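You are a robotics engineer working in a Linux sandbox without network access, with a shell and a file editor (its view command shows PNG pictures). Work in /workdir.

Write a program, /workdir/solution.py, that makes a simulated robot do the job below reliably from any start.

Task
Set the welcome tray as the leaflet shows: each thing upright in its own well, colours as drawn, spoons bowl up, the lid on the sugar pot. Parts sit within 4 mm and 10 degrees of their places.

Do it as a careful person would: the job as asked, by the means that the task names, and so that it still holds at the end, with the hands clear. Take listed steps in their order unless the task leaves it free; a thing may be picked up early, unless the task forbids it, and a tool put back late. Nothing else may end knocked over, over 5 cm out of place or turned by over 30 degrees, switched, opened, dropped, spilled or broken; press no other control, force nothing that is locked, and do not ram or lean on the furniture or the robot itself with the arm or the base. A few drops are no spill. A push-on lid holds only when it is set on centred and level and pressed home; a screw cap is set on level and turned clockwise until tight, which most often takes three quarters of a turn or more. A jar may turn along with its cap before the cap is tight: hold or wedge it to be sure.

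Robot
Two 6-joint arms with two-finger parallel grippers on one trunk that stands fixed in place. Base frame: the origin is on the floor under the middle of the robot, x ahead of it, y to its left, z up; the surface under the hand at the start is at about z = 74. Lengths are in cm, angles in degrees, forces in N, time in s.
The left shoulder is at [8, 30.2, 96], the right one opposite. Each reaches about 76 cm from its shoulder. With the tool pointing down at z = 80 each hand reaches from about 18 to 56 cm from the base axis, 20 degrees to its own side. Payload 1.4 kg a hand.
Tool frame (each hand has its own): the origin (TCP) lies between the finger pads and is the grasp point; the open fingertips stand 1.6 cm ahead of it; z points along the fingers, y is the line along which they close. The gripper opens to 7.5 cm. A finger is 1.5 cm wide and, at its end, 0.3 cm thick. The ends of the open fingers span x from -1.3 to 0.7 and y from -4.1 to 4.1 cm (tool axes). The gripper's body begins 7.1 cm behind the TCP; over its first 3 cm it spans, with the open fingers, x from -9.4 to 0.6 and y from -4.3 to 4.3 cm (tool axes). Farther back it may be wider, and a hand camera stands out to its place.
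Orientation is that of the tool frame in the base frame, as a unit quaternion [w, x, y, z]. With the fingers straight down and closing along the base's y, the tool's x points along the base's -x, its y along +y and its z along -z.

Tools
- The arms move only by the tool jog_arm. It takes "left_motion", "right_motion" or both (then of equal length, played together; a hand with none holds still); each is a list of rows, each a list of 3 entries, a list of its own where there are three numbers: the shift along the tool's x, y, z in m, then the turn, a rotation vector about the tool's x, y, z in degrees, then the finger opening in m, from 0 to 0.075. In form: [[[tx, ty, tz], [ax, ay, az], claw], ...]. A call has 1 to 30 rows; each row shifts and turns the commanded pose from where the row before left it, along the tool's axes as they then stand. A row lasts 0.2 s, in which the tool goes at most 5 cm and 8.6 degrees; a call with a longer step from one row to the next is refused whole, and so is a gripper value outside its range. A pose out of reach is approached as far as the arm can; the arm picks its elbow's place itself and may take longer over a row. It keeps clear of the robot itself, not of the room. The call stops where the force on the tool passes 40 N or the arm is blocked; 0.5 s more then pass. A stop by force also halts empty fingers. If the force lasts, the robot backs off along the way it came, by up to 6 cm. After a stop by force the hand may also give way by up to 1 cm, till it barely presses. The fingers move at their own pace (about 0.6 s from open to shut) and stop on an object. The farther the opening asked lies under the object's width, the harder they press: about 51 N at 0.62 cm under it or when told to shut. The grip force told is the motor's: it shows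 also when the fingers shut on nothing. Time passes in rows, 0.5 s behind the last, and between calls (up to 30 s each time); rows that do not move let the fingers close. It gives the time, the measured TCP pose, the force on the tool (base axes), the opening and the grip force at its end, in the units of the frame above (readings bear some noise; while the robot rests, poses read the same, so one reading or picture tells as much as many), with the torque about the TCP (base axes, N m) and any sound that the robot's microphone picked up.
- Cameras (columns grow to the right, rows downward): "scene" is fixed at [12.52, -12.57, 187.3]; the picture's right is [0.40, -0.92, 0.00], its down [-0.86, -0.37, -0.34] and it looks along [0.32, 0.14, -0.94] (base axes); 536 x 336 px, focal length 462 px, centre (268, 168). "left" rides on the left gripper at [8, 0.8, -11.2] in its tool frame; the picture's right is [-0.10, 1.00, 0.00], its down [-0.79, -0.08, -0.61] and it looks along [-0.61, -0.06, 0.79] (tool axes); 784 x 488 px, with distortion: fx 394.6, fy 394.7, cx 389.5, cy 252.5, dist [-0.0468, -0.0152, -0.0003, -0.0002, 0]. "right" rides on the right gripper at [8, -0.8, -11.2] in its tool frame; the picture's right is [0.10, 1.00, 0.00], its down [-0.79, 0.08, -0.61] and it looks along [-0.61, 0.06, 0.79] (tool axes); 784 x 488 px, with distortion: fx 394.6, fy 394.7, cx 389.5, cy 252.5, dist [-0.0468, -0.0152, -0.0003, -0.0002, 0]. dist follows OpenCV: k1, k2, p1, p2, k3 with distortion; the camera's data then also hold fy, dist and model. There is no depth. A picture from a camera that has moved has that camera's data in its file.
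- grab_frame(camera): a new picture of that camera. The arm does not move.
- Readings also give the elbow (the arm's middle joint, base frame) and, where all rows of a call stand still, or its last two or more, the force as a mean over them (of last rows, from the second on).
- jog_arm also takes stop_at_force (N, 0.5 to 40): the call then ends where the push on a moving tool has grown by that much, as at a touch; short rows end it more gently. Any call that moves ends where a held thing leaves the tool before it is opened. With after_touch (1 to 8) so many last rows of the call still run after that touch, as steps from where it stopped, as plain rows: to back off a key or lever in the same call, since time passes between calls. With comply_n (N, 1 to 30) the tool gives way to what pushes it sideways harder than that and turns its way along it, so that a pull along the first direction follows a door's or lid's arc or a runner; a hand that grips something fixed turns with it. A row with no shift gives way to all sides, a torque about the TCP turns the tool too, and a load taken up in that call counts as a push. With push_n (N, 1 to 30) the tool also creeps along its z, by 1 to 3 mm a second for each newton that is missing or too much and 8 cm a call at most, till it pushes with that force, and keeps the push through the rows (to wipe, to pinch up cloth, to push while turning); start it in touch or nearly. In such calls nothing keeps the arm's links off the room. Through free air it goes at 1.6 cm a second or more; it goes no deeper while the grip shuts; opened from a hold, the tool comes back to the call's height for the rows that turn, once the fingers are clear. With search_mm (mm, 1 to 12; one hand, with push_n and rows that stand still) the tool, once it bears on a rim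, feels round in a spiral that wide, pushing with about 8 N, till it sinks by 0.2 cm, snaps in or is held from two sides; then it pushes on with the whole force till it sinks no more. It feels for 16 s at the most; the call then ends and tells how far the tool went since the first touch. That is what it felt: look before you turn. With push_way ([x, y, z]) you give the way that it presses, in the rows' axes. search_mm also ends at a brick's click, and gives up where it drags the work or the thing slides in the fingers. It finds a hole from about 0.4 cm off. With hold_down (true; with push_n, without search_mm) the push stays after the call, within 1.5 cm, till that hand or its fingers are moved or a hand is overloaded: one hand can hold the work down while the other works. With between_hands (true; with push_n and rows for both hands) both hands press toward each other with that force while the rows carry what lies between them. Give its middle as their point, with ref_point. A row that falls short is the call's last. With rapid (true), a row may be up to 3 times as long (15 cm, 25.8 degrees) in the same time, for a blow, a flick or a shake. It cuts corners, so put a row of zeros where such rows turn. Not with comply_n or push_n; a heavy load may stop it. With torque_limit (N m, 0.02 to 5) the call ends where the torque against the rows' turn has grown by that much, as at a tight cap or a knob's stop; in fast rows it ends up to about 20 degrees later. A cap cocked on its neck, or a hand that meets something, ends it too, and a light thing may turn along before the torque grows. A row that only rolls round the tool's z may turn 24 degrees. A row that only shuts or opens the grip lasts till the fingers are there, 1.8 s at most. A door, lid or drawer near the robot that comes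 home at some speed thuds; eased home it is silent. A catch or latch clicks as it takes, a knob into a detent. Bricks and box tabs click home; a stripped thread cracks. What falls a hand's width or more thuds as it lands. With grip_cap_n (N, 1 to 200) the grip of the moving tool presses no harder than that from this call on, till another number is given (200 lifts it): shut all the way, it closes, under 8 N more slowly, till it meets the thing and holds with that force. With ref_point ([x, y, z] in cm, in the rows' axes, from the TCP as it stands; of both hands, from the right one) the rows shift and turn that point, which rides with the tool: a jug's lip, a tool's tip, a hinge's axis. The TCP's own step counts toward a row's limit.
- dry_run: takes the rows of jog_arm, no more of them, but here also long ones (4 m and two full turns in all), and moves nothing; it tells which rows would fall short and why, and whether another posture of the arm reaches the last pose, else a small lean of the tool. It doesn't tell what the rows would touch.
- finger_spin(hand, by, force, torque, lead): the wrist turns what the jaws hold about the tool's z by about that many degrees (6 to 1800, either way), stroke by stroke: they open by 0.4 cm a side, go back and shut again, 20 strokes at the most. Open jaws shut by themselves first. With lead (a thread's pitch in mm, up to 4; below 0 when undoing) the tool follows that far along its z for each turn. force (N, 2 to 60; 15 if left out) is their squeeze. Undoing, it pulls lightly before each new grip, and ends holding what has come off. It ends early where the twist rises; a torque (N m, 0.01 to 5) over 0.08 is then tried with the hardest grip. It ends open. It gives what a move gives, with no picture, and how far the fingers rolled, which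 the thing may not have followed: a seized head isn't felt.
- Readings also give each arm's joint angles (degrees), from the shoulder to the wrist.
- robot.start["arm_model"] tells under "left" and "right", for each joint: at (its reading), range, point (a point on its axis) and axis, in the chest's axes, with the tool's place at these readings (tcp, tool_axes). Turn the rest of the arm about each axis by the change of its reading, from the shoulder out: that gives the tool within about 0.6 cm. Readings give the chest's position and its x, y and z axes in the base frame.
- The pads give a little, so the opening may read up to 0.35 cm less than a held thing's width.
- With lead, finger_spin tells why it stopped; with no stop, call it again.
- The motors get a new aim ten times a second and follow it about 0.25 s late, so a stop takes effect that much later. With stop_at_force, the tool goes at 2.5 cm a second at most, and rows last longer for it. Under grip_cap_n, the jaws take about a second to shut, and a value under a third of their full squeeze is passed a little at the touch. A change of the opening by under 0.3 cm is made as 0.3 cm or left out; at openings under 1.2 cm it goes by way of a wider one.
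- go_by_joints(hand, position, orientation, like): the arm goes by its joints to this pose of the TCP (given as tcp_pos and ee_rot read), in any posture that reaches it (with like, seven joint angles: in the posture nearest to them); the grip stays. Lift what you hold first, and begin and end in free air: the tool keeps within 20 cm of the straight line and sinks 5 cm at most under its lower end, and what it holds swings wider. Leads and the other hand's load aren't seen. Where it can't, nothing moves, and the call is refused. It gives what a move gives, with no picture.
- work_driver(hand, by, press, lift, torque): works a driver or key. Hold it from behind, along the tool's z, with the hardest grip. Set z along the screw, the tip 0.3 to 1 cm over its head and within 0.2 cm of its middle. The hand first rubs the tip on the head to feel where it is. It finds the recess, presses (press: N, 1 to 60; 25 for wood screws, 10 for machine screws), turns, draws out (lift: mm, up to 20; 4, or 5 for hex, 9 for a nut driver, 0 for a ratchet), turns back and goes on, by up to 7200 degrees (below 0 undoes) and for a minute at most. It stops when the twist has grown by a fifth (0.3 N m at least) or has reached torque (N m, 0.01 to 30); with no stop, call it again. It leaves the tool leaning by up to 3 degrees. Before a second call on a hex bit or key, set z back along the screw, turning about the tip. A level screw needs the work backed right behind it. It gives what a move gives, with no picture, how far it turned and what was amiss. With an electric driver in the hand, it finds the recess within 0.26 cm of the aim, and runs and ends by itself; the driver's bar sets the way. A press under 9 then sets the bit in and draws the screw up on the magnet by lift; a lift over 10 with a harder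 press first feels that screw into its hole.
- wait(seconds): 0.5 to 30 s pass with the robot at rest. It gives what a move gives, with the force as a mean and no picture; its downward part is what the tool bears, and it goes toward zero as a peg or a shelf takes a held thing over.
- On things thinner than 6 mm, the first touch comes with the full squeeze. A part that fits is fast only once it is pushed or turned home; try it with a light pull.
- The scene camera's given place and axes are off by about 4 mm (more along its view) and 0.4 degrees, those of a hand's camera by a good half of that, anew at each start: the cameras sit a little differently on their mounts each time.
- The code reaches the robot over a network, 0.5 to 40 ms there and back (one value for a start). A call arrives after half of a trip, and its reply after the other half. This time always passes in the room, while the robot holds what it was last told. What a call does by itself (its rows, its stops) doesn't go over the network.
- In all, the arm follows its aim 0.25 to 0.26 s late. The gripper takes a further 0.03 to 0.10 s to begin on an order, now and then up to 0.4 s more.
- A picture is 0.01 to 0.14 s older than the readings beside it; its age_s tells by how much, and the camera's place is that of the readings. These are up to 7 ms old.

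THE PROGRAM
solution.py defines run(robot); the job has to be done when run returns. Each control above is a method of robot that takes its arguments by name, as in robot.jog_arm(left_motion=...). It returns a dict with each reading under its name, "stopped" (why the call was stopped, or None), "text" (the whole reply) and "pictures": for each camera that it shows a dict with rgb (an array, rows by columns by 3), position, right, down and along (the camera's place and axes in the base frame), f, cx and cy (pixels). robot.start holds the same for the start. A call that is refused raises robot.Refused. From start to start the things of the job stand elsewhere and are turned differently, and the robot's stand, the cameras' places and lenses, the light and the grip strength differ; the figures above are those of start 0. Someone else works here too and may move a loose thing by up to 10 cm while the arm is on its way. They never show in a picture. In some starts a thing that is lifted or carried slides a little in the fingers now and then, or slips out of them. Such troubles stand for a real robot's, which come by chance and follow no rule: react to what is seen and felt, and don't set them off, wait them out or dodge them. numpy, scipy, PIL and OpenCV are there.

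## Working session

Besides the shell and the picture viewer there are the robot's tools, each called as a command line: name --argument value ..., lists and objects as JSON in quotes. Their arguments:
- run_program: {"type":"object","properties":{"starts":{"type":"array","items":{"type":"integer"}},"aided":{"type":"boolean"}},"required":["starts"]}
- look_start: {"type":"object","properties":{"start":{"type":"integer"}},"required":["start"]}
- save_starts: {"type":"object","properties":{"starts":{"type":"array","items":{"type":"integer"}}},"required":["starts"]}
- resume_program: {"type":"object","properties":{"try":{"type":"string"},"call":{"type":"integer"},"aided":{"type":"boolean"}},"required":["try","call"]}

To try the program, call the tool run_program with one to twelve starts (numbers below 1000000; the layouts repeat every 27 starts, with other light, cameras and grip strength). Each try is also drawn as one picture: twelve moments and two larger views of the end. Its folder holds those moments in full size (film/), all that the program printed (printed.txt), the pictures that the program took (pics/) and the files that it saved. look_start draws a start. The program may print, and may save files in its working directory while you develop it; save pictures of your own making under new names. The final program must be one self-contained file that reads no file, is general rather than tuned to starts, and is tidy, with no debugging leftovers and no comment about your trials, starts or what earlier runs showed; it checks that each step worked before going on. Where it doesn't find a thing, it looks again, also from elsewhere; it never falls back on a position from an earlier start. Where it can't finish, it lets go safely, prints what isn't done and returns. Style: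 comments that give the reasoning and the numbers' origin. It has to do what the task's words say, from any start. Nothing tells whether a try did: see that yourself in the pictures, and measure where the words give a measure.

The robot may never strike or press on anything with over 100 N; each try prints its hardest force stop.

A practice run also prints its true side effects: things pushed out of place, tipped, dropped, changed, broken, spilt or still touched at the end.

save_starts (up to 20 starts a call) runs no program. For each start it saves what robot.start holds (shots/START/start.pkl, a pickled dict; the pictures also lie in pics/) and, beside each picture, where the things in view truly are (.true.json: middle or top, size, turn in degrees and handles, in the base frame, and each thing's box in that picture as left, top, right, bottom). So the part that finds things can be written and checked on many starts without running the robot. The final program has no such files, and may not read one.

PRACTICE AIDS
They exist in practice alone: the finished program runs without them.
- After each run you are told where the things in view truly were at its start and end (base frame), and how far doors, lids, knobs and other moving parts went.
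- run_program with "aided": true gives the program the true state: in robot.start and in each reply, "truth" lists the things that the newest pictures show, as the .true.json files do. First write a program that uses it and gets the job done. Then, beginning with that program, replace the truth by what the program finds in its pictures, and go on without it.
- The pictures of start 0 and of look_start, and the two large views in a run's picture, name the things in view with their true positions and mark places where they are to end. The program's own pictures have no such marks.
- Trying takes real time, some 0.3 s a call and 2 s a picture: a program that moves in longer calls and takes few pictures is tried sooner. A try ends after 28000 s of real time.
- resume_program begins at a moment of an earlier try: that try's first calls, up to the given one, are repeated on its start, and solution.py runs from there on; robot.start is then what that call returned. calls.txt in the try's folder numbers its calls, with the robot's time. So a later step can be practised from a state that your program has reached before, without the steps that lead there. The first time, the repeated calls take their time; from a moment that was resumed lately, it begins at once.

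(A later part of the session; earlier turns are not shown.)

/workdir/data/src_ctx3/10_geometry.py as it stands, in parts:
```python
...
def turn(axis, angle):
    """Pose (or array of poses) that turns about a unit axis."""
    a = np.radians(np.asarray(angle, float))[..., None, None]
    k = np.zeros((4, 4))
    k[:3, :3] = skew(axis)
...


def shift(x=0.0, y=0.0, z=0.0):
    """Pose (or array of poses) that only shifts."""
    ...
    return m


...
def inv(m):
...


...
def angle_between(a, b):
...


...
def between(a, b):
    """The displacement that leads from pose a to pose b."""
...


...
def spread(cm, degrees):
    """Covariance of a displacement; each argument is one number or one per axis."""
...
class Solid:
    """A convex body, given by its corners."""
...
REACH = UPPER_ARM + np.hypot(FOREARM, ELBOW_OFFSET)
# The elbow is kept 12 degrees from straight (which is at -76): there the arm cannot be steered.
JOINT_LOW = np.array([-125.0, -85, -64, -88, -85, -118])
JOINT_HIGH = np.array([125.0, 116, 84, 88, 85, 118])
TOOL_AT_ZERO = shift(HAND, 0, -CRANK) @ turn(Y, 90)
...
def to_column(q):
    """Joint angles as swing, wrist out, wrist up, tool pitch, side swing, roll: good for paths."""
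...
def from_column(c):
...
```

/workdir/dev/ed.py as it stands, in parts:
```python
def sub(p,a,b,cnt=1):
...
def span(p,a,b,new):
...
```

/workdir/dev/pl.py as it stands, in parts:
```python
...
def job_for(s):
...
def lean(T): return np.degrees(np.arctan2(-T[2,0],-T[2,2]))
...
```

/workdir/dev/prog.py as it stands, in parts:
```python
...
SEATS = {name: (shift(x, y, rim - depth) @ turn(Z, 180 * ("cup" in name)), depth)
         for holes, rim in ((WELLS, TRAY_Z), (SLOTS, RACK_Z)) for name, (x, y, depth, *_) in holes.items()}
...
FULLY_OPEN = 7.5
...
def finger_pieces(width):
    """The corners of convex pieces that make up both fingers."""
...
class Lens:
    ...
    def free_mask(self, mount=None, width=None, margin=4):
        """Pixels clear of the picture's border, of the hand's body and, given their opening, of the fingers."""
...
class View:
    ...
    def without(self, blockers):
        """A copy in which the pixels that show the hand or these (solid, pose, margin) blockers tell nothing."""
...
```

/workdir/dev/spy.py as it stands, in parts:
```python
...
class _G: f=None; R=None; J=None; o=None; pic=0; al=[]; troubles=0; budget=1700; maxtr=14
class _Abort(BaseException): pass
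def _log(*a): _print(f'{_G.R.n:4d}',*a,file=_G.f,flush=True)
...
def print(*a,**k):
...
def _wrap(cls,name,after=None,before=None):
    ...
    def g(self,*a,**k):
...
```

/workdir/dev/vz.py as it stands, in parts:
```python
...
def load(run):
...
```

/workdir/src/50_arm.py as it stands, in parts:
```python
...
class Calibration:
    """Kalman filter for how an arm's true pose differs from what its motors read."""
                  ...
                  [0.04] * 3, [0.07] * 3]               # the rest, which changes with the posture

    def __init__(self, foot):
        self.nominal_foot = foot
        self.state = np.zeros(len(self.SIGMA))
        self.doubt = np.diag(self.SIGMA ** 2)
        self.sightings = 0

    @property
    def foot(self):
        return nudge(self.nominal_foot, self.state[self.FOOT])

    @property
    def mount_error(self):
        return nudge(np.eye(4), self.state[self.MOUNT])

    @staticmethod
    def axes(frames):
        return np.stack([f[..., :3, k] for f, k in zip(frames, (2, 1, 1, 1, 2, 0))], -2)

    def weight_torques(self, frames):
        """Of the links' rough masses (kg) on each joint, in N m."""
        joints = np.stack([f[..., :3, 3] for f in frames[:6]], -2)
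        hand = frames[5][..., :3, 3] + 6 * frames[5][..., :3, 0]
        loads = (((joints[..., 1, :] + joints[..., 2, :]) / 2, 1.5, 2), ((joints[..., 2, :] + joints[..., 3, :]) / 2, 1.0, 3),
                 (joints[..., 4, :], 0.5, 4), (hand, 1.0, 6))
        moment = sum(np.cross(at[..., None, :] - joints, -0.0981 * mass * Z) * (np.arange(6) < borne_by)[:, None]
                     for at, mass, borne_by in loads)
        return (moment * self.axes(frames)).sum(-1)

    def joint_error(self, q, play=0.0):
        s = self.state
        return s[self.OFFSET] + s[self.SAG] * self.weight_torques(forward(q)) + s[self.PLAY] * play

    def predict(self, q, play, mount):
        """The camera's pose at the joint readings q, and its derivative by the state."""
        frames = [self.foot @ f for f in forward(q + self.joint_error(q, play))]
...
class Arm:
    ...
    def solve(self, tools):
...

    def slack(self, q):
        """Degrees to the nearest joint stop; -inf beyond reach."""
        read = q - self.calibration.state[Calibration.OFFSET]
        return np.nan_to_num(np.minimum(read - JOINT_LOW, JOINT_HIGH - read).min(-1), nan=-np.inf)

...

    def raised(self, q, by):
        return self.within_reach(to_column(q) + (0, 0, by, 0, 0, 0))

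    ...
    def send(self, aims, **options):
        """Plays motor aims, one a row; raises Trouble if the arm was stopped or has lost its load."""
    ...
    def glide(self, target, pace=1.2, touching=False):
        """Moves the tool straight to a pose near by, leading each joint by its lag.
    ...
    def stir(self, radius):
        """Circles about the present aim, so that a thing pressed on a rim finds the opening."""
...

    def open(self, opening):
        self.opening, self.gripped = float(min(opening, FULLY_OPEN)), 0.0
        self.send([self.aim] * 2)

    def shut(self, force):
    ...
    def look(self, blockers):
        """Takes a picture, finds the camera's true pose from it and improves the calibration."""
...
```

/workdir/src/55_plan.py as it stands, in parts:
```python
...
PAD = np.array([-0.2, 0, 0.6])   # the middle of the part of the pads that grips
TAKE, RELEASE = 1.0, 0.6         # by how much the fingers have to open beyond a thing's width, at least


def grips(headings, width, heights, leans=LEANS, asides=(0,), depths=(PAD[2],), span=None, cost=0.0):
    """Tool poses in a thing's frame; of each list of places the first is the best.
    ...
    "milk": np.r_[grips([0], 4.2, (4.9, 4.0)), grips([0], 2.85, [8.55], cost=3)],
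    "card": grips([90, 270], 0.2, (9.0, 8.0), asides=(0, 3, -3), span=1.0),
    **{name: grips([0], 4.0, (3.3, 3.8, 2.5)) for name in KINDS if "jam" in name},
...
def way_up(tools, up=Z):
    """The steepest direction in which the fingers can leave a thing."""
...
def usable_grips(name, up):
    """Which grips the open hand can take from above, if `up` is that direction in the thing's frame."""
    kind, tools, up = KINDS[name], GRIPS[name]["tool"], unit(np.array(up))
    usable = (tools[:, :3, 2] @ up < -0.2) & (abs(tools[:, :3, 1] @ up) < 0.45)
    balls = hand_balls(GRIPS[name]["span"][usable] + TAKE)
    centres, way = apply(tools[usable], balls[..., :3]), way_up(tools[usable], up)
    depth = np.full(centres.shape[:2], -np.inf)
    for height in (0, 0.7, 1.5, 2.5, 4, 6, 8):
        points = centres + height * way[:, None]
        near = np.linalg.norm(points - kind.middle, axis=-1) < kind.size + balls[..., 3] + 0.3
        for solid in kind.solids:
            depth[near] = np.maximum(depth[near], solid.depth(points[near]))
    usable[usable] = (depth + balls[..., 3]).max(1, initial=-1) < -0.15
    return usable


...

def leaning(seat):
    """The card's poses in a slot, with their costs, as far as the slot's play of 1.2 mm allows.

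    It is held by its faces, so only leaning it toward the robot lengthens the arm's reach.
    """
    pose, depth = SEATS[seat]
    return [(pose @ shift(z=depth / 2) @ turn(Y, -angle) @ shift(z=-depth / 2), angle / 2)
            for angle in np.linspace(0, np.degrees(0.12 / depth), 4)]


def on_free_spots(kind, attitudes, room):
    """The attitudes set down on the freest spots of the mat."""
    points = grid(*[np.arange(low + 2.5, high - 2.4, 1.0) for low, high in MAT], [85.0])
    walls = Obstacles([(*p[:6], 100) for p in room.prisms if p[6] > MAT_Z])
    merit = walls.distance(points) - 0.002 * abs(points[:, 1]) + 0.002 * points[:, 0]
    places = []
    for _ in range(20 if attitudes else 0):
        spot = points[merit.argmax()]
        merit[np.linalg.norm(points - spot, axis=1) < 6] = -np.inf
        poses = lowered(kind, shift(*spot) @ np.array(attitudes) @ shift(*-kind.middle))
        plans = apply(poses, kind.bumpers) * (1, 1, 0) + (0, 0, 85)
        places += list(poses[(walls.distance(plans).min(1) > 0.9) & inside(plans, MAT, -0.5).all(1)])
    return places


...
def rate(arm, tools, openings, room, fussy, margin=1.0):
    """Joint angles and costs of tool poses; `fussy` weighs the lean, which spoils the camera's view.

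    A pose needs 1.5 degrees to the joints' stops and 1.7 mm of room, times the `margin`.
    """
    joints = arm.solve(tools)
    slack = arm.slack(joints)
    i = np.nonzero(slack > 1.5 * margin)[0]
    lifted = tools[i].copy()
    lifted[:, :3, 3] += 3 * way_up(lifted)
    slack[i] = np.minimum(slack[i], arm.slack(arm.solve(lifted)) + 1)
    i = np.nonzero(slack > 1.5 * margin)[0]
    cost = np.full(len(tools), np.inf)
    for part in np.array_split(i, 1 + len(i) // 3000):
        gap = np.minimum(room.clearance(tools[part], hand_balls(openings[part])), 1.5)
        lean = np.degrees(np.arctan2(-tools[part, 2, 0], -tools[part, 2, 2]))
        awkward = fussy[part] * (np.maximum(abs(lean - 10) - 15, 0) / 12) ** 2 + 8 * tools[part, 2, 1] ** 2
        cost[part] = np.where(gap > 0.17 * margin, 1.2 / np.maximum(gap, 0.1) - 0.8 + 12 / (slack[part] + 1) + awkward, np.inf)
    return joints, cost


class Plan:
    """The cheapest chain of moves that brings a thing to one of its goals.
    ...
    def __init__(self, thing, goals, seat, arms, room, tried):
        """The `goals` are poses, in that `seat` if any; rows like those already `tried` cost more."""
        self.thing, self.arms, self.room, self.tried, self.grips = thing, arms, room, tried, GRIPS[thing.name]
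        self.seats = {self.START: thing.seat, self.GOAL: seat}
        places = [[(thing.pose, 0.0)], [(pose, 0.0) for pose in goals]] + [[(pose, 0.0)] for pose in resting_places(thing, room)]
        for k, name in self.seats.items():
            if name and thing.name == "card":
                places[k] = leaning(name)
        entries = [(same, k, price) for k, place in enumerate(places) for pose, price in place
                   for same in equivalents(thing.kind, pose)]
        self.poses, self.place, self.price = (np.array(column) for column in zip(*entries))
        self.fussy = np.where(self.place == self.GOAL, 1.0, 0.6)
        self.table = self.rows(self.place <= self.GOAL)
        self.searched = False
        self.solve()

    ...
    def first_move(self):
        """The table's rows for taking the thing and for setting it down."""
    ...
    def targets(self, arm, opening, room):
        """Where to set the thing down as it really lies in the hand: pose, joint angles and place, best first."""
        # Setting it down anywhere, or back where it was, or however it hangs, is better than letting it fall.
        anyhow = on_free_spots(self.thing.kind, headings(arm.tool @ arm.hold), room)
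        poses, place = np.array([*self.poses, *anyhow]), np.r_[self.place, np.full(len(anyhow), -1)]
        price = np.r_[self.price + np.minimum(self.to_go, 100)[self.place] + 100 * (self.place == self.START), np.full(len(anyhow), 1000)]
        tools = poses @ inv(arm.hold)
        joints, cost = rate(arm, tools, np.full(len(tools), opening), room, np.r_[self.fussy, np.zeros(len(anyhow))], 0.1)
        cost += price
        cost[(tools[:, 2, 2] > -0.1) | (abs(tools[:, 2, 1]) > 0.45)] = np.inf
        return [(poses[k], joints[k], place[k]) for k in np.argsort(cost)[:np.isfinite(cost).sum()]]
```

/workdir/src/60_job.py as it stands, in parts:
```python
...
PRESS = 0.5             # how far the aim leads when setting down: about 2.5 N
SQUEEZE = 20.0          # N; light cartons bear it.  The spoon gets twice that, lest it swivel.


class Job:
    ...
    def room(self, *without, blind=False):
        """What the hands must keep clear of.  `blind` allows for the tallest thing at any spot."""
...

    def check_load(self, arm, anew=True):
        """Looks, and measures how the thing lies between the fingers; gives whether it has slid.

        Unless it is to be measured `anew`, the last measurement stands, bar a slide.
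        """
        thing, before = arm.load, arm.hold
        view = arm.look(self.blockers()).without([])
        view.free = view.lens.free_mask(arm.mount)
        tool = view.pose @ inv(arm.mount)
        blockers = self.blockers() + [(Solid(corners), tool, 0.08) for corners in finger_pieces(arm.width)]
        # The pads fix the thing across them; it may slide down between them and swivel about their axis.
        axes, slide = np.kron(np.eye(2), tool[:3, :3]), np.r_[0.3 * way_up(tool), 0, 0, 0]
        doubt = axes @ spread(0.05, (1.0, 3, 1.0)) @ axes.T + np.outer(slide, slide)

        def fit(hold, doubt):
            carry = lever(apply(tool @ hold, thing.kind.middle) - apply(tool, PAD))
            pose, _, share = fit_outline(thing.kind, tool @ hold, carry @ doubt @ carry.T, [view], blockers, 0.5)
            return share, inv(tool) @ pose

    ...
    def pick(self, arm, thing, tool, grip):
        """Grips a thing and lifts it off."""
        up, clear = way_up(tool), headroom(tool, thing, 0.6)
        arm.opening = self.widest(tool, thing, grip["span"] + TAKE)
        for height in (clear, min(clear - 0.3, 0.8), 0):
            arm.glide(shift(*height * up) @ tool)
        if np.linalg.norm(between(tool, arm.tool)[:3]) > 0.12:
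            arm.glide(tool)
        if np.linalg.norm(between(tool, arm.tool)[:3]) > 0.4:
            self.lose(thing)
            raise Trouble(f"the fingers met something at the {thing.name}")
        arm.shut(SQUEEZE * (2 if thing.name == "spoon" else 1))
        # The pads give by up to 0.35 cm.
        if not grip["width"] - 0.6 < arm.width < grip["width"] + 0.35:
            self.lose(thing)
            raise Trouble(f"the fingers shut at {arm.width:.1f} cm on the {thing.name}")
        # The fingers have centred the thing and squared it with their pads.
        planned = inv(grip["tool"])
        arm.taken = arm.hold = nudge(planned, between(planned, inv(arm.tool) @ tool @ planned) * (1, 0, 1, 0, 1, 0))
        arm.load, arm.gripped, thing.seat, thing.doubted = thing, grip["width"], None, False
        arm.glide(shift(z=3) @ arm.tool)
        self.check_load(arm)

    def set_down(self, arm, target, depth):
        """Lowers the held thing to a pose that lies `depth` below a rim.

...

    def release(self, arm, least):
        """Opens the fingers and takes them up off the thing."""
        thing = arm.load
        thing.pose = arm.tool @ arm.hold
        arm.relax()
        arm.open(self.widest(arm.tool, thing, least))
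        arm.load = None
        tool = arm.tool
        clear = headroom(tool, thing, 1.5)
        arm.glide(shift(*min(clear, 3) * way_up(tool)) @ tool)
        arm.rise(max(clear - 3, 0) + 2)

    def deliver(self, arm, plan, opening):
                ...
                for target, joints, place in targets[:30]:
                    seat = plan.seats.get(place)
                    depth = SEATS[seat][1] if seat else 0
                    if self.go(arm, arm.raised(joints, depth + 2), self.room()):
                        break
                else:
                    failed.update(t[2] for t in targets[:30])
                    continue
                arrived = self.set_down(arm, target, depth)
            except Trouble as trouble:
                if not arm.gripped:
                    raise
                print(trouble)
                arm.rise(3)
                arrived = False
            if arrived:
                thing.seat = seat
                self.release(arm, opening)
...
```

```bash
cd /workdir/dev; python - <<'EOF'
from ed import *
sub('10_geometry.py','''# The elbow is kept 12 degrees from straight (which is at -76): there the arm cannot be steered.
JOINT_LOW = np.array([-125.0, -85, -64, -88, -85, -118])
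JOINT_HIGH = np.array([125.0, 116, 84, 88, 85, 118])''','''# The elbow is kept 21 degrees from straight (which is at -76): there a few millimetres of
# reach make several degrees, also at the wrist, which therefore keeps 3 degrees from its stop.
JOINT_LOW = np.array([-125.0, -85, -55, -88, -85, -118])
JOINT_HIGH = np.array([125.0, 116, 84, 85, 85, 118])''')
span('50_arm.py','    def slack(self, q):','    def raised(','''    @property
    def stops(self):
        """The joints' lowest and highest angles; the true ones and the readings both have to keep within the ranges."""
        offset = self.calibration.state[Calibration.OFFSET]
        return JOINT_LOW + np.maximum(offset, 0), JOINT_HIGH + np.minimum(offset, 0)

    def slack(self, q):
        """Degrees to the nearest joint stop; -inf beyond reach."""
        low, high = self.stops
        return np.nan_to_num(np.minimum(q - low, high - q).min(-1), nan=-np.inf)

    def within_reach(self, column):
        """Joint angles for column coordinates; the wrist is drawn in and tilted where it has to be."""
        low, high = self.stops
        column, reach = np.array(column), np.hypot(*to_column(low + 1)[1:3])
        column[..., 1] = np.minimum(column[..., 1], np.sqrt(np.maximum(reach ** 2 - column[..., 2] ** 2, 0)))
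        q = from_column(column)
        q[..., 3] = np.clip(q[..., 3], low[3] + 1, high[3] - 1)
        return q

''')
sub('55_plan.py','''"card": grips([90, 270], 0.2, (9.0, 8.0), asides=(0, 3, -3), span=1.0),''','''"card": grips([90, 270], 0.2, [CARD_PINCH + 0.4], asides=(0, 3, -3), span=1.0),''')
sub('55_plan.py','''TAKE, RELEASE = 1.0, 0.6         # by how much the fingers have to open beyond a thing's width, at least
''','''TAKE, RELEASE = 1.0, 0.6         # by how much the fingers have to open beyond a thing's width, at least
CARD_PINCH = 9.9                 # the fingertips pinch the top 1.2 cm of the card, about this height
SLANT = 0.6                      # the sine of the steepest line along which the fingers may close
''')
sub('55_plan.py','(abs(tools[:, :3, 1] @ up) < 0.45)','(abs(tools[:, :3, 1] @ up) < SLANT)')
sub('55_plan.py','(abs(tools[:, 2, 1]) > 0.45)','(abs(tools[:, 2, 1]) > SLANT)')
sub('55_plan.py','''    lifted = tools[i].copy()
    lifted[:, :3, 3] += 3 * way_up(lifted)
    slack[i] = np.minimum(slack[i], arm.slack(arm.solve(lifted)) + 1)
''','''    slack[i] = np.minimum(slack[i], arm.slack(arm.solve(shift(z=3) @ tools[i])) + 2)
''')
span('55_plan.py','def leaning(seat):','def on_free_spots','''def askew(seat, tilt, lean=0.0):
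    """The pose that the card would have in line with fingers of that tilt, while it has that lean in its slot.

    The card is held by its faces, and with the tool upright the slots are often out of reach.
    So the tool tilts away from the robot, and the card stands askew between lightly shut fingers.
    """
    return SEATS[seat][0] @ turn(Y, -lean) @ shift(z=CARD_PINCH) @ turn(Y, lean - tilt) @ shift(z=-CARD_PINCH)


''')
sub('55_plan.py','''                places[k] = leaning(name)''','''                places[k] = [(askew(name, tilt), tilt / 5) for tilt in range(9 * k, 37, 3)]''')
sub('60_job.py','''SQUEEZE = 20.0          # N; light cartons bear it.  The spoon gets twice that, lest it swivel.
''','''SQUEEZE = 20.0          # N; light cartons bear it.  The spoon gets twice that, lest it swivel.
PINCH = 4.0             # N; a card askew in such a grip bears on its slot with less than 1 N
''')
sub('60_job.py','''        arm.shut(SQUEEZE * (2 if thing.name == "spoon" else 1))
        # The pads give by up to 0.35 cm.
        if not grip["width"] - 0.6 < arm.width < grip["width"] + 0.35:
''','''        slant = 1.2 * np.tan(np.arcsin(abs(tool[2, 1]))) * (thing.name == "card")
        if thing.name == "card":
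            # On so thin a thing a capped grip begins with the full squeeze, unless it is in touch already.
            arm.open(grip["width"] + slant, rows=6)
        arm.shut({"card": PINCH, "spoon": 2 * SQUEEZE}.get(thing.name, SQUEEZE))
        # The pads give by up to 0.35 cm.
        if not grip["width"] - 0.6 < arm.width < grip["width"] + 1.5 * slant + 0.35:
''')
sub('60_job.py','''        arm.glide(shift(z=3) @ arm.tool)
        self.check_load(arm)
''','''        arm.glide(shift(z=3) @ arm.tool)
        if thing.name == "card":
            arm.shut(SQUEEZE)
        self.check_load(arm)
''')
sub('50_arm.py','''    def open(self, opening):
        self.opening, self.gripped = float(min(opening, FULLY_OPEN)), 0.0
        self.send([self.aim] * 2)''','''    def open(self, opening, rows=2):
        self.opening, self.gripped = float(min(opening, FULLY_OPEN)), 0.0
        self.send([self.aim] * rows)''')
sub('60_job.py','''    def release(self, arm, least):''','''    def slot_in(self, arm, seat, tilt):
        """Brings the card into a slot, where the tool has that tilt in the end; answers as set_down does.

        The leaning card's foot is pressed into the slot's mouth.  Caught there, the card comes
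        upright in a light grip as the hand goes on.
        """
        home, depth = SEATS[seat]

        def bring(upright, height, touching=False):
            """Leaning by three quarters of the tilt, the card needs no more reach than upright."""
            pose = askew(seat, tilt * (3 + upright) / 4, tilt * 3 / 4 * (1 - upright))
            arm.glide(shift(z=height) @ pose @ inv(arm.hold), 0.6, touching)

        for attempt in range(5):
            bring(0, depth + 1.5)
            if self.check_load(arm):
                return None
            bring(0, depth + 0.5)
            self.check_load(arm, anew=False)
            bring(0, depth + 0.25)
            bring(0, depth - PRESS)
            arm.stir(0.18 + 0.04 * attempt)
            arm.shut(PINCH)
            for upright in (1 / 3, 2 / 3, 1):
                bring(upright, depth - PRESS, touching=True)
            for height in (0, -PRESS):
                bring(1, height, touching=True)
            view, blockers = self.view_load(arm)
            pose, _, share = fit_outline(arm.load.kind, home, spread((0.5, 0.2, 0.4), (1, 6, 1)), [view], blockers, 0.8)
            if share > 0.5 and np.linalg.norm(pose[:3, 3] - home[:3, 3]) < 0.35:
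                arm.hold = inv(arm.tool) @ pose
                return True
            bring(1, depth + 1.5, touching=True)
            arm.shut(SQUEEZE)
        return False

    def release(self, arm, least):''')
sub('60_job.py','''                arrived = self.set_down(arm, target, depth)
''','''                if thing.name == "card" and seat:
                    arrived = self.slot_in(arm, seat, angle_between(target[:3, 2], Z))
                else:
                    arrived = self.set_down(arm, target, depth)
''')
sub('60_job.py','''    def check_load(self, arm, anew=True):''','''    def view_load(self, arm):
        """A view in which the fingers are not masked out, and all that may hide the thing between them."""
        view = arm.look(self.blockers()).without([])
        view.free = view.lens.free_mask(arm.mount)
        return view, self.blockers() + [(Solid(corners), arm.tool, 0.08) for corners in finger_pieces(arm.width)]

    def check_load(self, arm, anew=True):''')
sub('60_job.py','''        view = arm.look(self.blockers()).without([])
        view.free = view.lens.free_mask(arm.mount)
        tool = view.pose @ inv(arm.mount)
        blockers = self.blockers() + [(Solid(corners), tool, 0.08) for corners in finger_pieces(arm.width)]
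''','''        view, blockers = self.view_load(arm)
        tool = arm.tool
''')
EOF
cat >> spy.py <<'EOF'
_wrap(Job,'slot_in',lambda J,r,b,arm,s,t:_log(' DOWN',r,(arm.tool@arm.hold)[:3,3]-SEATS[s][0][:3,3]),lambda J,arm,s,t:_log(' PUT',SEATS[s][0][:3,3],SEATS[s][1],f'lean {t:.0f}',arm.solve(askew(s,t)@inv(arm.hold)).round()))
EOF
cat > xc.py <<'EOF'
# only the card where the tray is far
_ff=Job.fulfil
def _few(J,s):
    if J.base[0,3]>-45.5 or s=='card': _ff(J,s)
    if J.base[0,3]<-45.5 and s=='card': raise _Abort()
Job.fulfil=_few
_fo=fit_outline
def fit_outline(kind,g,d,v,b,reach=.5):
    r=_fo(kind,g,d,v,b,reach)
    if reach==.8: _log('  slotfit',between(g,r[0]),r[2],_G.J.arms[0].width)
    return r
EOF
python build.py rec spy xc; export OMP_NUM_THREADS=1; python cr.py 0 1 3 6 9 17 | grep -v "^  "; python - <<'EOF'
from pl import *
for s in (0,1,3,6,9,17):
    J=job_for(s)
    th=[t for t in J.things if t.name=='card'][0];p=Plan(th,[SEATS['card'][0]],'card',J.arms,J.room(th),[])
    a,b=p.first_move();g=p.grips[a['grip']]['tool']
    print(s,[round(angle_between(p.poses[r['pose']][:3,2],Z)) for r in (a,b)],lean(g),g[:3,3],a['joints'],b['joints'])
EOF
```

```text
0 [-48.2   2.2] 20.421341853023947
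1 [-47.3  17.1] 19.39913980622588
3 [-43.    2.6] 15.837078392336457
6 [-53.2   2.3] 26.713681860722005
9 [-53.9  12.8] 27.024915254644228
17 [-54.1   7.5] 27.314857389129905
0 [12, 21] 24.000000000000014 [-0.  -0.4 10.8] [ -14.3   53.4  -36.5   67.7   26.2 -105.6] [ 30.1  57.7 -42.5  45.1  10.9 -61.6]
1 [12, 15] 7.016709298534876e-15 [-0.  -0.2 10.9] [ -22.7   56.5  -41.5   63.9    4.6 -112.3] [ 22.2  55.5 -40.9  61.5  -5.6 -68.5]
3 [6, 12] 24.000000000000014 [-0.  -0.4 10.8] [ -15.4   46.9  -25.3   69.6   24.7 -107.2] [ 31.3  52.6 -35.7  50.5  14.5 -58.6]
6 [21, 33] 24.000000000000014 [-0.  -0.4 10.8] [ -13.8   57.6  -42.1   59.9   28.2 -104.6] [ 29.   59.7 -40.8  31.6   6.5 -65.8]
9 [27, 30] 11.999999999999998 [ 0.   0.3 10.8] [-22.8  55.8 -35.7  40.6  -1.3  70. ] [ 20.5  56.8 -39.3  48.2 -21.6 109.4]
17 [27, 30] 24.000000000000014 [-0.  -0.4 10.8] [ -19.8   58.6  -41.8   55.9   31.5 -110.5] [ 23.2  57.3 -38.   34.4  11.  -69.5]
```

run_program --starts '[8,14,9,6]' --aided true

```text
start 8: the program ran to its end; ended at 296 s after 195 calls; force stops 0; side effects: none; picture: runs/018_start8/film.png
truly, at the start (base frame, cm): blue tea carton middle [63.8, 14.9, 78.4], turned 59.0 degrees; green tea carton middle [61.5, 31.5, 78.4], turned -90.0 degrees; yellow tea carton middle [61.5, 23.7, 78.4], turned -90.0 degrees; shortbread packet middle [47.4, 34.6, 79.0], turned 84.0 degrees; shortbread packet middle [55.1, 22.8, 79.0], turned 49.0 degrees; small milk bottle middle [50.8, 16.4, 79.8], turned 82.0 degrees; mini red jam jar middle [46.5, 24.9, 77.4], turned 85.0 degrees; mini orange jam jar middle [45.0, 16.5, 77.4], turned -90.0 degrees; mini purple jam jar middle [42.7, 33.2, 77.4], turned -94.0 degrees; gold coffee capsule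 middle [36.0, 9.0, 76.7], turned 66.0 degrees; teal coffee capsule middle [35.0, 2.4, 76.7], turned -2.0 degrees; gold coffee capsule middle [53.6, 30.5, 76.7], turned -8.0 degrees; teal coffee capsule middle [36.5, -5.3, 76.7], turned 21.0 degrees; blue rimmed cup middle [38.7, -30.7, 78.1], turned -172.0 degrees; coffee spoon middle [62.4, -30.2, 80.9], turned -90.0 degrees; blue rimmed cup middle [45.2, -40.6, 78.1], turned 154.0 degrees
truly, at the end (base frame, cm): blue tea carton middle [63.8, 14.9, 78.4], turned 59.0 degrees; green tea carton middle [61.5, 31.5, 78.4], turned -90.0 degrees; yellow tea carton middle [61.5, 23.7, 78.4], turned -90.0 degrees; shortbread packet middle [47.4, 34.6, 79.0], turned 84.0 degrees; shortbread packet middle [55.1, 22.8, 79.0], turned 49.0 degrees; small milk bottle middle [50.8, 16.4, 79.8], turned 82.0 degrees; mini red jam jar middle [46.5, 24.9, 77.4], turned 85.0 degrees; mini orange jam jar middle [45.0, 16.5, 77.4], turned -90.0 degrees; mini purple jam jar middle [42.7, 33.2, 77.4], turned -94.0 degrees; gold coffee capsule middle [36.0, 9.0, 76.7], turned 66.0 degrees; teal coffee capsule middle [35.0, 2.4, 76.7], turned -2.0 degrees; gold coffee capsule middle [53.6, 30.5, 76.7], turned -8.0 degrees; teal coffee capsule middle [36.5, -5.3, 76.7], turned 21.0 degrees; blue rimmed cup middle [38.7, -30.7, 78.1], turned -172.0 degrees; coffee spoon middle [62.4, -30.2, 80.9], turned -90.0 degrees; blue rimmed cup middle [45.2, -40.6, 78.1], turned 154.0 degrees
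aborted

start 14: the program ran to its end; ended at 329 s after 211 calls; force stops 0; side effects: none; picture: runs/018_start14/film.png
truly, at the start (base frame, cm): blue tea carton middle [53.3, 16.9, 78.4], turned 113.0 degrees; green tea carton middle [55.2, 32.2, 78.4], turned -67.0 degrees; yellow tea carton middle [53.1, 25.2, 78.4], turned -100.0 degrees; shortbread packet middle [48.5, 31.0, 79.0], turned -90.0 degrees; shortbread packet middle [44.8, 30.3, 79.0], turned -44.0 degrees; small milk bottle middle [45.0, 14.5, 79.8], turned -109.0 degrees; mini red jam jar middle [43.5, 23.0, 77.4], turned 93.0 degrees; mini orange jam jar middle [32.1, -1.4, 77.4], turned 117.0 degrees; mini purple jam jar middle [34.1, 31.5, 77.4], turned 5.0 degrees; gold coffee capsule middle [28.0, 32.9, 76.7], turned 56.0 degrees; teal coffee capsule middle [38.1, 22.4, 76.7], turned -174.0 degrees; gold coffee capsule middle [38.4, 15.3, 76.7], turned 89.0 degrees; teal coffee capsule middle [27.9, 12.1, 76.7], turned -133.0 degrees; blue rimmed cup middle [30.4, -13.5, 78.1], turned 4.0 degrees; coffee spoon middle [57.4, -30.2, 80.9], turned -90.0 degrees; blue rimmed cup middle [48.2, -31.7, 78.1], turned -7.0 degrees
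truly, at the end (base frame, cm): blue tea carton middle [53.3, 16.9, 78.4], turned 113.0 degrees; green tea carton middle [55.2, 32.2, 78.4], turned -67.0 degrees; yellow tea carton middle [53.1, 25.2, 78.4], turned -100.0 degrees; shortbread packet middle [48.5, 31.0, 79.0], turned -90.0 degrees; shortbread packet middle [44.8, 30.3, 79.0], turned -44.0 degrees; small milk bottle middle [45.0, 14.5, 79.8], turned -109.0 degrees; mini red jam jar middle [43.5, 23.0, 77.4], turned 93.0 degrees; mini orange jam jar middle [32.1, -1.4, 77.4], turned 117.0 degrees; mini purple jam jar middle [34.1, 31.5, 77.4], turned 5.0 degrees; gold coffee capsule middle [28.0, 32.9, 76.7], turned 56.0 degrees; teal coffee capsule middle [38.1, 22.4, 76.7], turned -174.0 degrees; gold coffee capsule middle [38.4, 15.3, 76.7], turned 89.0 degrees; teal coffee capsule middle [27.9, 12.1, 76.7], turned -133.0 degrees; blue rimmed cup middle [30.4, -13.5, 78.1], turned 4.0 degrees; coffee spoon middle [57.4, -30.2, 80.9], turned -90.0 degrees; blue rimmed cup middle [48.2, -31.7, 78.1], turned -7.0 degrees
aborted

start 9: the program ran to its end; ended at 704 s after 481 calls; force stops 0; side effects: none; picture: runs/018_start9/film.png
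truly, at the start (base frame, cm): blue tea carton middle [62.8, 16.2, 78.4], turned 75.0 degrees; green tea carton middle [62.1, 30.4, 78.4], turned 45.0 degrees; yellow tea carton middle [62.2, 24.1, 78.4], turned 114.0 degrees; shortbread packet middle [46.1, 35.8, 74.8], turned -2.0 degrees; shortbread packet middle [39.8, 23.6, 79.0], turned 114.0 degrees; small milk bottle middle [56.1, 10.1, 79.8], turned 7.0 degrees; mini red jam jar middle [52.2, 19.0, 77.4], turned -82.0 degrees; mini orange jam jar middle [53.5, 26.6, 77.4], turned 64.0 degrees; mini purple jam jar middle [38.9, 17.3, 77.4], turned 84.0 degrees; gold coffee capsule middle [34.2, 27.7, 76.7], turned 112.0 degrees; teal coffee capsule middle [33.7, -2.9, 76.7], turned -47.0 degrees; gold coffee capsule middle [37.8, 4.8, 76.7], turned 44.0 degrees; teal coffee capsule middle [36.5, 11.6, 76.7], turned -90.0 degrees; blue rimmed cup middle [36.6, -42.0, 78.1], turned -57.0 degrees; coffee spoon middle [62.4, -35.2, 80.9], turned -90.0 degrees; blue rimmed cup middle [48.7, -54.1, 78.1], turned 87.0 degrees
truly, at the end (base frame, cm): blue tea carton middle [62.8, 16.2, 78.4], turned 75.0 degrees; green tea carton middle [62.1, 30.4, 78.4], turned 45.0 degrees; yellow tea carton middle [62.2, 24.1, 78.4], turned 114.0 degrees; shortbread packet middle [46.1, 35.8, 74.8], turned -2.0 degrees; mini red jam jar middle [52.2, 19.0, 77.4], turned -82.0 degrees; mini orange jam jar middle [53.5, 26.6, 77.4], turned 64.0 degrees; mini purple jam jar middle [38.9, 17.3, 77.4], turned 84.0 degrees; teal coffee capsule middle [33.7, -2.9, 76.7], turned -47.0 degrees; gold coffee capsule middle [37.8, 4.8, 76.7], turned 44.0 degrees; teal coffee capsule middle [36.5, 11.6, 76.7], turned -90.0 degrees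; blue rimmed cup middle [36.7, -42.0, 78.1], turned -57.0 degrees; coffee spoon middle [62.4, -35.2, 80.9], turned -90.0 degrees; blue rimmed cup middle [48.7, -54.1, 78.1], turned 87.0 degrees; coffee spoon middle [62.4, -40.0, 80.9], turned -90.0 degrees; green sugar pot middle [36.3, -25.0, 77.2], turned 135.0 degrees; sugar pot lid middle [49.2, -37.6, 76.5], turned 149.0 degrees
aborted

start 6: the program ran to its end; ended at 845 s after 562 calls; force stops 0; side effects: none; picture: runs/018_start6/film.png
truly, at the start (base frame, cm): blue tea carton middle [61.5, 18.8, 78.4], turned 20.0 degrees; green tea carton middle [59.2, 40.1, 78.4], turned -135.0 degrees; yellow tea carton middle [61.5, 28.7, 78.4], turned -90.0 degrees; shortbread packet middle [36.1, 25.5, 79.0], turned 28.0 degrees; shortbread packet middle [52.2, 40.3, 79.0], turned -21.0 degrees; small milk bottle middle [55.1, 21.1, 79.8], turned -89.0 degrees; mini red jam jar middle [55.3, 29.2, 77.4], turned 54.0 degrees; mini orange jam jar middle [32.8, 33.1, 77.4], turned -103.0 degrees; mini purple jam jar middle [45.0, 23.1, 77.4], turned 101.0 degrees; gold coffee capsule middle [28.9, 40.3, 75.5], turned 78.0 degrees; teal coffee capsule middle [45.6, 29.4, 76.7], turned 93.0 degrees; gold coffee capsule middle [35.6, 2.2, 76.7], turned 19.0 degrees; teal coffee capsule middle [29.8, 16.1, 75.5], turned -96.0 degrees; blue rimmed cup middle [32.9, -22.6, 78.1], turned -74.0 degrees; coffee spoon middle [62.4, -25.2, 80.9], turned -90.0 degrees; blue rimmed cup middle [34.0, -32.4, 78.1], turned 2.0 degrees
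truly, at the end (base frame, cm): blue tea carton middle [61.1, 18.3, 78.4], turned 20.0 degrees; green tea carton middle [59.2, 39.7, 78.4], turned -136.0 degrees; yellow tea carton middle [61.3, 28.2, 78.4], turned -91.0 degrees; shortbread packet middle [35.9, 25.4, 79.0], turned 27.0 degrees; shortbread packet middle [52.2, 40.0, 79.0], turned -22.0 degrees; small milk bottle middle [54.8, 20.7, 79.8], turned -90.0 degrees; mini red jam jar middle [55.1, 28.8, 77.4], turned 53.0 degrees; mini orange jam jar middle [32.7, 33.1, 77.4], turned -104.0 degrees; mini purple jam jar middle [44.7, 22.9, 77.4], turned 100.0 degrees; gold coffee capsule middle [28.9, 40.3, 75.5], turned 78.0 degrees; teal coffee capsule middle [45.4, 29.2, 76.7], turned 92.0 degrees; gold coffee capsule middle [35.0, 2.2, 76.7], turned 18.0 degrees; teal coffee capsule middle [29.8, 16.1, 75.5], turned -97.0 degrees; blue rimmed cup middle [30.3, -22.8, 77.9], turned -81.0 degrees; coffee spoon middle [61.3, -25.7, 80.9], turned -91.0 degrees; blue rimmed cup middle [32.8, -32.4, 78.1], turned 1.0 degrees
aborted
```

```bash
cd /workdir/runs; for s in 8 14; do echo "## $s"; sed -n '/===== card/,$p' 018_start$s/log.txt | cut -c1-170 | head -62; done; cd ../dev; python sm.py 9 6; grep slotfit ../runs/018_start{9,6}/log.txt | head -20
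```

```text
## 8
  85 ===== card cpu 52
  85 PRINT card: nothing found that can be moved there
  85 SEARCH ['card']
  90   pic 27 right 418/0.98 d0.05,0.07
  93   pic 28 right 411/0.97 d0.02,0.10
  96   pic 29 right 541/0.95 d0.05,0.05
  99   pic 30 right 38/0.90 d0.07,0.12
  99   confirm blue tea True  c0.29 s0.96 d0.08  err[-0.01  0.11 -0.  ] tilt 0/0
  99   confirm yellow tea True  c0.38 s1.00 d0.10  err[-0.04  0.17  0.  ] tilt 0/0
  99   confirm cup True  c0.69 s0.62 d0.15  err[-0.08  0.07  0.03] tilt 0/0
  99   confirm cup True  c0.65 s0.51 d0.06  err[-0.03 -0.1  -0.  ] tilt 0/0
  99   confirm pot True  c0.42 s0.78 d0.02  
  99 SEARCHED, missing []
  99 PRINT card: nothing found that can be moved there
  99 SEARCH ['card']
 102   pic 31 right 86/0.61 d0.05,0.11
 105   pic 32 right 62/0.90 d0.04,0.07
 108   pic 33 right 58/0.70 d0.00,0.02
 111   pic 34 right 29/0.67 d0.01,0.02
 111   confirm lid True  c0.58 s0.90 d0.13  
 111   confirm cup True  c0.48 s0.69 d0.07  err[-0.03  0.02  0.01] tilt 0/0
 111   confirm cup True  c0.56 s0.63 d0.04  err[-0.07 -0.04  0.03] tilt 0/0
 111   confirm pot True  c0.54 s0.70 d0.02  
 111 SEARCHED, missing []
 113 PICK card right [  9.03 -36.71  80.82] lean 0 w0.2 site [ 0.   0.  10.3] [-20.  56. -36.  48.   8.  71.]
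 116   pic 35 right 19/0.68 d0.00,0.00 27/0.96 d0.12,0.13
 119   pic 36 right 17/0.61 d0.05,0.03 27/0.96 d0.10,0.06
 120    glide [-0.62  0.07 -0.09] miss [-0.02  0.08 -0.07] 0.3 
 121    glide [ 0.4  -0.08 -0.79] miss [-0.01  0.01  0.31] 0.5 
 122    glide [ 0.34 -0.01 -1.04] miss [ 0.05 -0.11  0.02] 0.4 
 124   shut 0.44 6.9
 125 PRINT card: the card slipped out of the fingers
 127 SEARCH ['card']
 130   pic 37 right 57/0.89 d0.02,0.06
 133   pic 38 right 93/0.91 d0.04,0.06
 136   pic 39 right 63/0.82 d0.02,0.03
 139   pic 40 right 6/0.19 d0.00,0.00 30/0.97 d0.15,0.24
 139   confirm cup True  c0.55 s0.69 d0.05  err[-0.02  0.06 -0.01] tilt 0/0
 139   confirm pot True  c0.48 s0.66 d0.04  
 142   pic 41 right 408/0.88 d0.02,0.09
 145   pic 42 right 387/0.88 d0.06,0.10
 148   pic 43 right 268/0.91 d0.06,0.08
 151   pic 44 right 444/0.90 d0.02,0.06
 154   pic 45 right 93/0.68 d0.05,0.05
 157   pic 46 right 272/0.95 d0.03,0.03
 160   pic 47 right 126/0.94 d0.03,0.04
 163   pic 48 right 614/0.92 d0.01,0.07
 166   pic 49 right 174/0.77 d0.02,0.02
 171   pic 50 left 64/0.88 d0.05,0.08
 174   pic 51 left 367/0.92 d0.05,0.07
 177   pic 52 left 21/0.64 d0.05,0.08
 180   pic 53 left 562/0.89 d0.09,0.17
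 183   pic 54 left 65/0.71 d0.07,0.10
 186   pic 55 left 343/0.78 d0.06,0.16
 189   pic 56 left 23/0.70 d0.01,0.04
 192   pic 57 left 422/0.93 d0.10,0.22
 195   pic 58 left 200/0.78 d0.09,0.22
 195   confirm teal capsule True  c0.84 s0.82 d0.02  err[-0.    0.04 -0.  ] tilt 0/0
 195   confirm teal capsule True  c0.58 s0.84 d0.03  err[-0.04  0.05 -0.01] tilt 0/0
 195   confirm lid True  c0.68 s0.85 d0.13  
 195   confirm blue tea True  c0.60 s0.98 d0.08  err[-0.03  0.04  0.  ] tilt 0/0
 195   confirm milk True  c0.62 s0.85 d0.05  err[-0.04  0.04  0.03] tilt 0/0
## 14
  84 ===== card cpu 58
  89 PICK card right [  9.08 -36.7   80.76] lean 0 w0.2 site [ 0.   0.  10.3] [-22.  53. -34.  61.   5.  69.]
  92   pic 27 right 22/0.76 d0.02,0.03
  95   pic 28 right 16/0.62 d0.03,0.04 26/1.00 d0.13,0.21
  96    glide [-0.13 -0.    0.18] miss [ 0.09 -0.04  0.16] 0.4 
  97    glide [ 0.1   0.04 -1.05] miss [-0.05  0.01  0.06] 0.2 
  98    glide [ 0.22 -0.01 -0.85] miss [0.04 0.01 0.2 ] 0.2 
  99    glide [-0.04 -0.01 -0.2 ] miss [ 0.05  0.05 -0.16] 0.2 
 101   shut 0.28 8.3
 102    glide [0. 0. 3.] miss [-0.12 -0.11 -1.26] 0.9 [ 10.46 -36.93  77.45]
 103   shut 0.15 15.8
 104   pic 29 right 19/0.70 d0.06,0.07 27/0.96 d0.13,0.17
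 104   load  s0.92 w0.15 dh [ 0.08 -0.02  0.08  0.19  0.86 -0.04] foot [ 10.86 -36.75  78.84] 
 106  PUT [10.25  2.   76.5 ] 0.9 lean 15 [ 24.  56. -41.  62.  -6. 114.]
 107    glide [-1.73  0.01 -0.25] miss [-0.06 -0.12  0.06] 0.2 [10.23  1.87 78.97]
 108   pic 30 right 270/0.98 d0.20,0.17
 108   load  s0.92 w0.15 dh [ 0.07  0.01  0.08 -0.22  0.8  -0.04] foot [10.15  1.66 78.92] 
 109    glide [ 0.18  0.32 -1.  ] miss [0.21 0.02 0.44] 0.8 [10.61  2.04 78.37]
 110   pic 31 right 269/0.99 d0.04,0.03
 110   load  s0.94 w0.15 dh [ 0.44 -0.05  0.14  0.52  2.14 -0.18] foot [10.35  2.54 78.25] 
 111    glide [-0.13 -0.25 -0.61] miss [-0.04 -0.01 -0.26] 0.6 [10.12  2.05 77.38]
 112    glide [ 0.04  0.01 -0.49] miss [-0.01  0.15  0.42] 0.1 [10.25  2.16 77.32]
 113    stir 0.18 [10.67  2.45 77.64]
 114   shut 0.15 6.9
 115    glide [ 0.36 -0.38 -0.59] miss [0.08 0.32 0.51] 0.6 [11.26  2.39 77.58]
 116    glide [ 0.54 -0.32 -0.45] miss [0.03 0.28 0.1 ] 0.3 [12.02  2.25 77.27]
 117    glide [ 0.6  -0.28 -0.08] miss [-0.04  0.3   0.02] 0.4 [12.8   2.29 77.26]
 118    glide [ 0.04 -0.3  -0.42] miss [-0.08  0.18 -0.05] 0.4 [12.71  2.13 76.78]
 119    glide [ 0.08 -0.18 -0.45] miss [-0.09  0.15 -0.05] 0.4 [12.7   2.1  76.28]
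 120   pic 32 right 206/0.90 d0.06,0.07
 120   slotfit [-0.02  0.03 -0.    0.06 -0.55 -0.14] 0.18125796729120716 0.15
 121    glide [ 0.18 -0.18  2.95] miss [0.07 0.26 0.26] 0.4 [12.95  2.24 79.51]
 122   shut 0.15 16.0
 123    glide [-1.74 -0.18  0.16] miss [ 0.11 -0.08  0.34] 0.6 [10.46  1.88 79.26]
 124   pic 33 right 272/0.95 d0.10,0.14
 124   load  s0.76 w0.15 dh [ 0.04 -0.1  -0.03  1.19  0.45 -0.17] foot [10.11  1.88 79.22] 
 125    glide [-0.02  0.17 -1.35] miss [ 0.19 -0.12  0.12] 0.3 [10.44  1.87 78.02]
 126   pic 34 right 248/0.98 d0.03,0.07
 126   load  s0.78 w0.15 dh [ 0.04 -0.11 -0.03  1.28  0.44 -0.21] foot [10.37  1.83 78.  ] 
 127    glide [-0.14  0.17 -0.35] miss [ 0.09 -0.14  0.01] 0.4 [10.41  1.89 77.67]
 128    glide [-0.09  0.14 -0.76] miss [0.14 0.05 0.69] 0.3 [10.45  2.08 77.6 ]
 129    stir 0.22 [10.6   2.28 77.64]
 130   shut 0.15 7.4
 131    glide [ 0.37 -0.22 -0.59] miss [0.15 0.24 0.55] 0.4 [11.31  2.28 77.61]
 132    glide [ 0.47 -0.24 -0.49] miss [0.14 0.31 0.24] 0.1 [12.08  2.32 77.4 ]
 133    glide [ 0.49 -0.31 -0.23] miss [-0.08  0.3  -0.32] 0.6 [12.65  2.3  76.89]
 134    glide [ 0.08 -0.3  -0.08] miss [-0.08  0.22 -0.09] 0.5 [12.69  2.16 76.74]
 135    glide [ 0.08 -0.22 -0.41] miss [0.   0.2  0.18] 0.3 [12.79  2.17 76.51]
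 136   pic 35 right 205/0.89 d0.06,0.05
 136   slotfit [ 0.27 -0.04  0.03  0.02 -1.57  0.26] 0.1757426335100542 0.15
 137    glide [ 0.09 -0.24  2.73] miss [0.03 0.26 0.13] 0.2 [12.83  2.29 79.36]
 138   shut 0.15 15.9
 139    glide [-1.77 -0.22  0.15] miss [-0.03 -0.18  0.26] 0.4 [10.26  1.76 79.17]
 140   pic 36 right 262/0.99 d0.06,0.09
 140   load  s0.89 w0.15 dh [-0.11  0.06 -0.06 -0.52 -1.21  0.01] foot [10.51  1.39 79.24] 
 141    glide [ 0.1   0.24 -1.26] miss [0.31 0.28 0.43] 1.0 [10.74  2.3  78.36]
 142   pic 37 right 266/0.98 d0.06,0.05
 142   load  s0.91 w0.15 dh [-0.12  0.06 -0.06 -0.52 -1.25  0.01] foot [10.63  2.31 78.33] 
 143    glide [-0.23 -0.28 -0.65] miss [ 0.01 -0.04  0.11] 0.3 [10.25  2.   77.75]
 144    glide [-0.01  0.04 -0.86] miss [0.06 0.07 0.28] 0.4 [10.36  2.09 77.19]
 145    stir 0.26 [10.43  2.13 76.98]
 146   shut 0.15 8.0
## 018_start9  481 END cpu 89
84 card: R-0w0.2 ! the right arm stopped in row 3 (right hand): the held thing left the tool; the commanded pose is now the measured one; R12w0.2 ! the right arm stopped in row 2 (right hand): the held thing left the tool; the commanded pose is now the measured one; R12w0.2 >27 *****False ! the card does not go down there; >24 ** R0w0.2 ! the card slipped out of the fingers; S R12w0.2 ! the card slipped out of the fingers; S ['card'] ! nothing found that can be moved there; S ['card'] ! nothing found that can be moved there; S ! nothing found that can be moved there;  481 ABORT True card 2 c0.55 s0.74 d0.36 [ 9.08 -36.92 80.86] 
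## 018_start6  562 END cpu 93
87 card: R24w0.2 >33 slid None >30 *****False ! the card does not go down there; >24 *****False ! the card does not go down there; >36spot R36w0.2 ! the teal capsule is not where it was; S ['teal capsule'] R26w0.2 ! the card had to be looked at from elsewhere; R39w0.2 >24 *****False ! the card does not go down there; >39spot R39w0.2 >27 slid None >9 **  562 ABORT None card c-0.20 s0.38 d0.11 [10.33 1.98 81.76] 
../runs/018_start9/log.txt: 146   slotfit [ 0.04 -0.01 -0.01 -0.05 -0.34  0.03] 0.32165203029162265 0.16
../runs/018_start9/log.txt: 162   slotfit [ 0.02  0.03  0.16 -0.07  0.77 -0.22] 0.37546095633879306 0.16
../runs/018_start9/log.txt: 178   slotfit [ 0.1  -0.03 -0.1   0.15 -1.54  0.06] 0.4302497765891356 0.16
../runs/018_start9/log.txt: 194   slotfit [ 0.05  0.02  0.15 -0.47  0.54  0.44] 0.3896304023118667 0.16
../runs/018_start9/log.txt: 210   slotfit [-0.04 -0.01 -0.01 -0.29  1.28  0.24] 0.42354176132581556 0.12
../runs/018_start9/log.txt: 228   slotfit [ 0.22 -0.04 -0.16  0.2  -2.26 -0.03] 0.3114136682143287 0.2
../runs/018_start9/log.txt: 244   slotfit [-0.03  0.09  0.24 -0.29  0.24 -0.34] 0.6911764705882353 0.43
../runs/018_start6/log.txt: 125   slotfit [ 0.25 -0.01 -0.    0.02 -2.02  0.14] 0.408808468732723 0.08
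../runs/018_start6/log.txt: 141   slotfit [ 0.31 -0.    0.01 -0.02 -2.16 -0.11] 0.326708044685509 0.08
../runs/018_start6/log.txt: 157   slotfit [ 0.26  0.   -0.02  0.02 -1.99 -0.08] 0.33590388280906897 0.08
../runs/018_start6/log.txt: 173   slotfit [ 0.26 -0.02 -0.17  0.04 -1.84  0.08] 0.4553662123809378 0.08
../runs/018_start6/log.txt: 189   slotfit [ 0.25 -0.01 -0.01 -0.02 -1.97  0.05] 0.40963156598017497 0.08
../runs/018_start6/log.txt: 207   slotfit [ 0.39 -0.01  0.01 -0.02 -2.62  0.07] 0.1842144237537133 0.08
../runs/018_start6/log.txt: 223   slotfit [ 0.38 -0.01  0.01 -0.02 -2.65  0.08] 0.2742033281496593 0.08
../runs/018_start6/log.txt: 239   slotfit [ 0.45 -0.01  0.01 -0.02 -3.23  0.04] 0.26034972618023555 0.08
../runs/018_start6/log.txt: 255   slotfit [ 0.28 -0.01 -0.02 -0.   -1.96  0.06] 0.1962317606651938 0.08
../runs/018_start6/log.txt: 271   slotfit [-0.19 -0.03 -0.21  0.09  0.68  0.72] 0.29263178622111297 0.08
../runs/018_start6/log.txt: 421   slotfit [-0.36  0.    0.01  0.01  2.69  0.04] 0.3819362305295773 0.0
../runs/018_start6/log.txt: 437   slotfit [-0.04  0.    0.    0.01  0.7  -0.21] 0.3672349842058288 0.0
../runs/018_start6/log.txt: 453   slotfit [ 0.01  0.   -0.    0.    0.41 -0.14] 0.3058548935574211 0.0
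```

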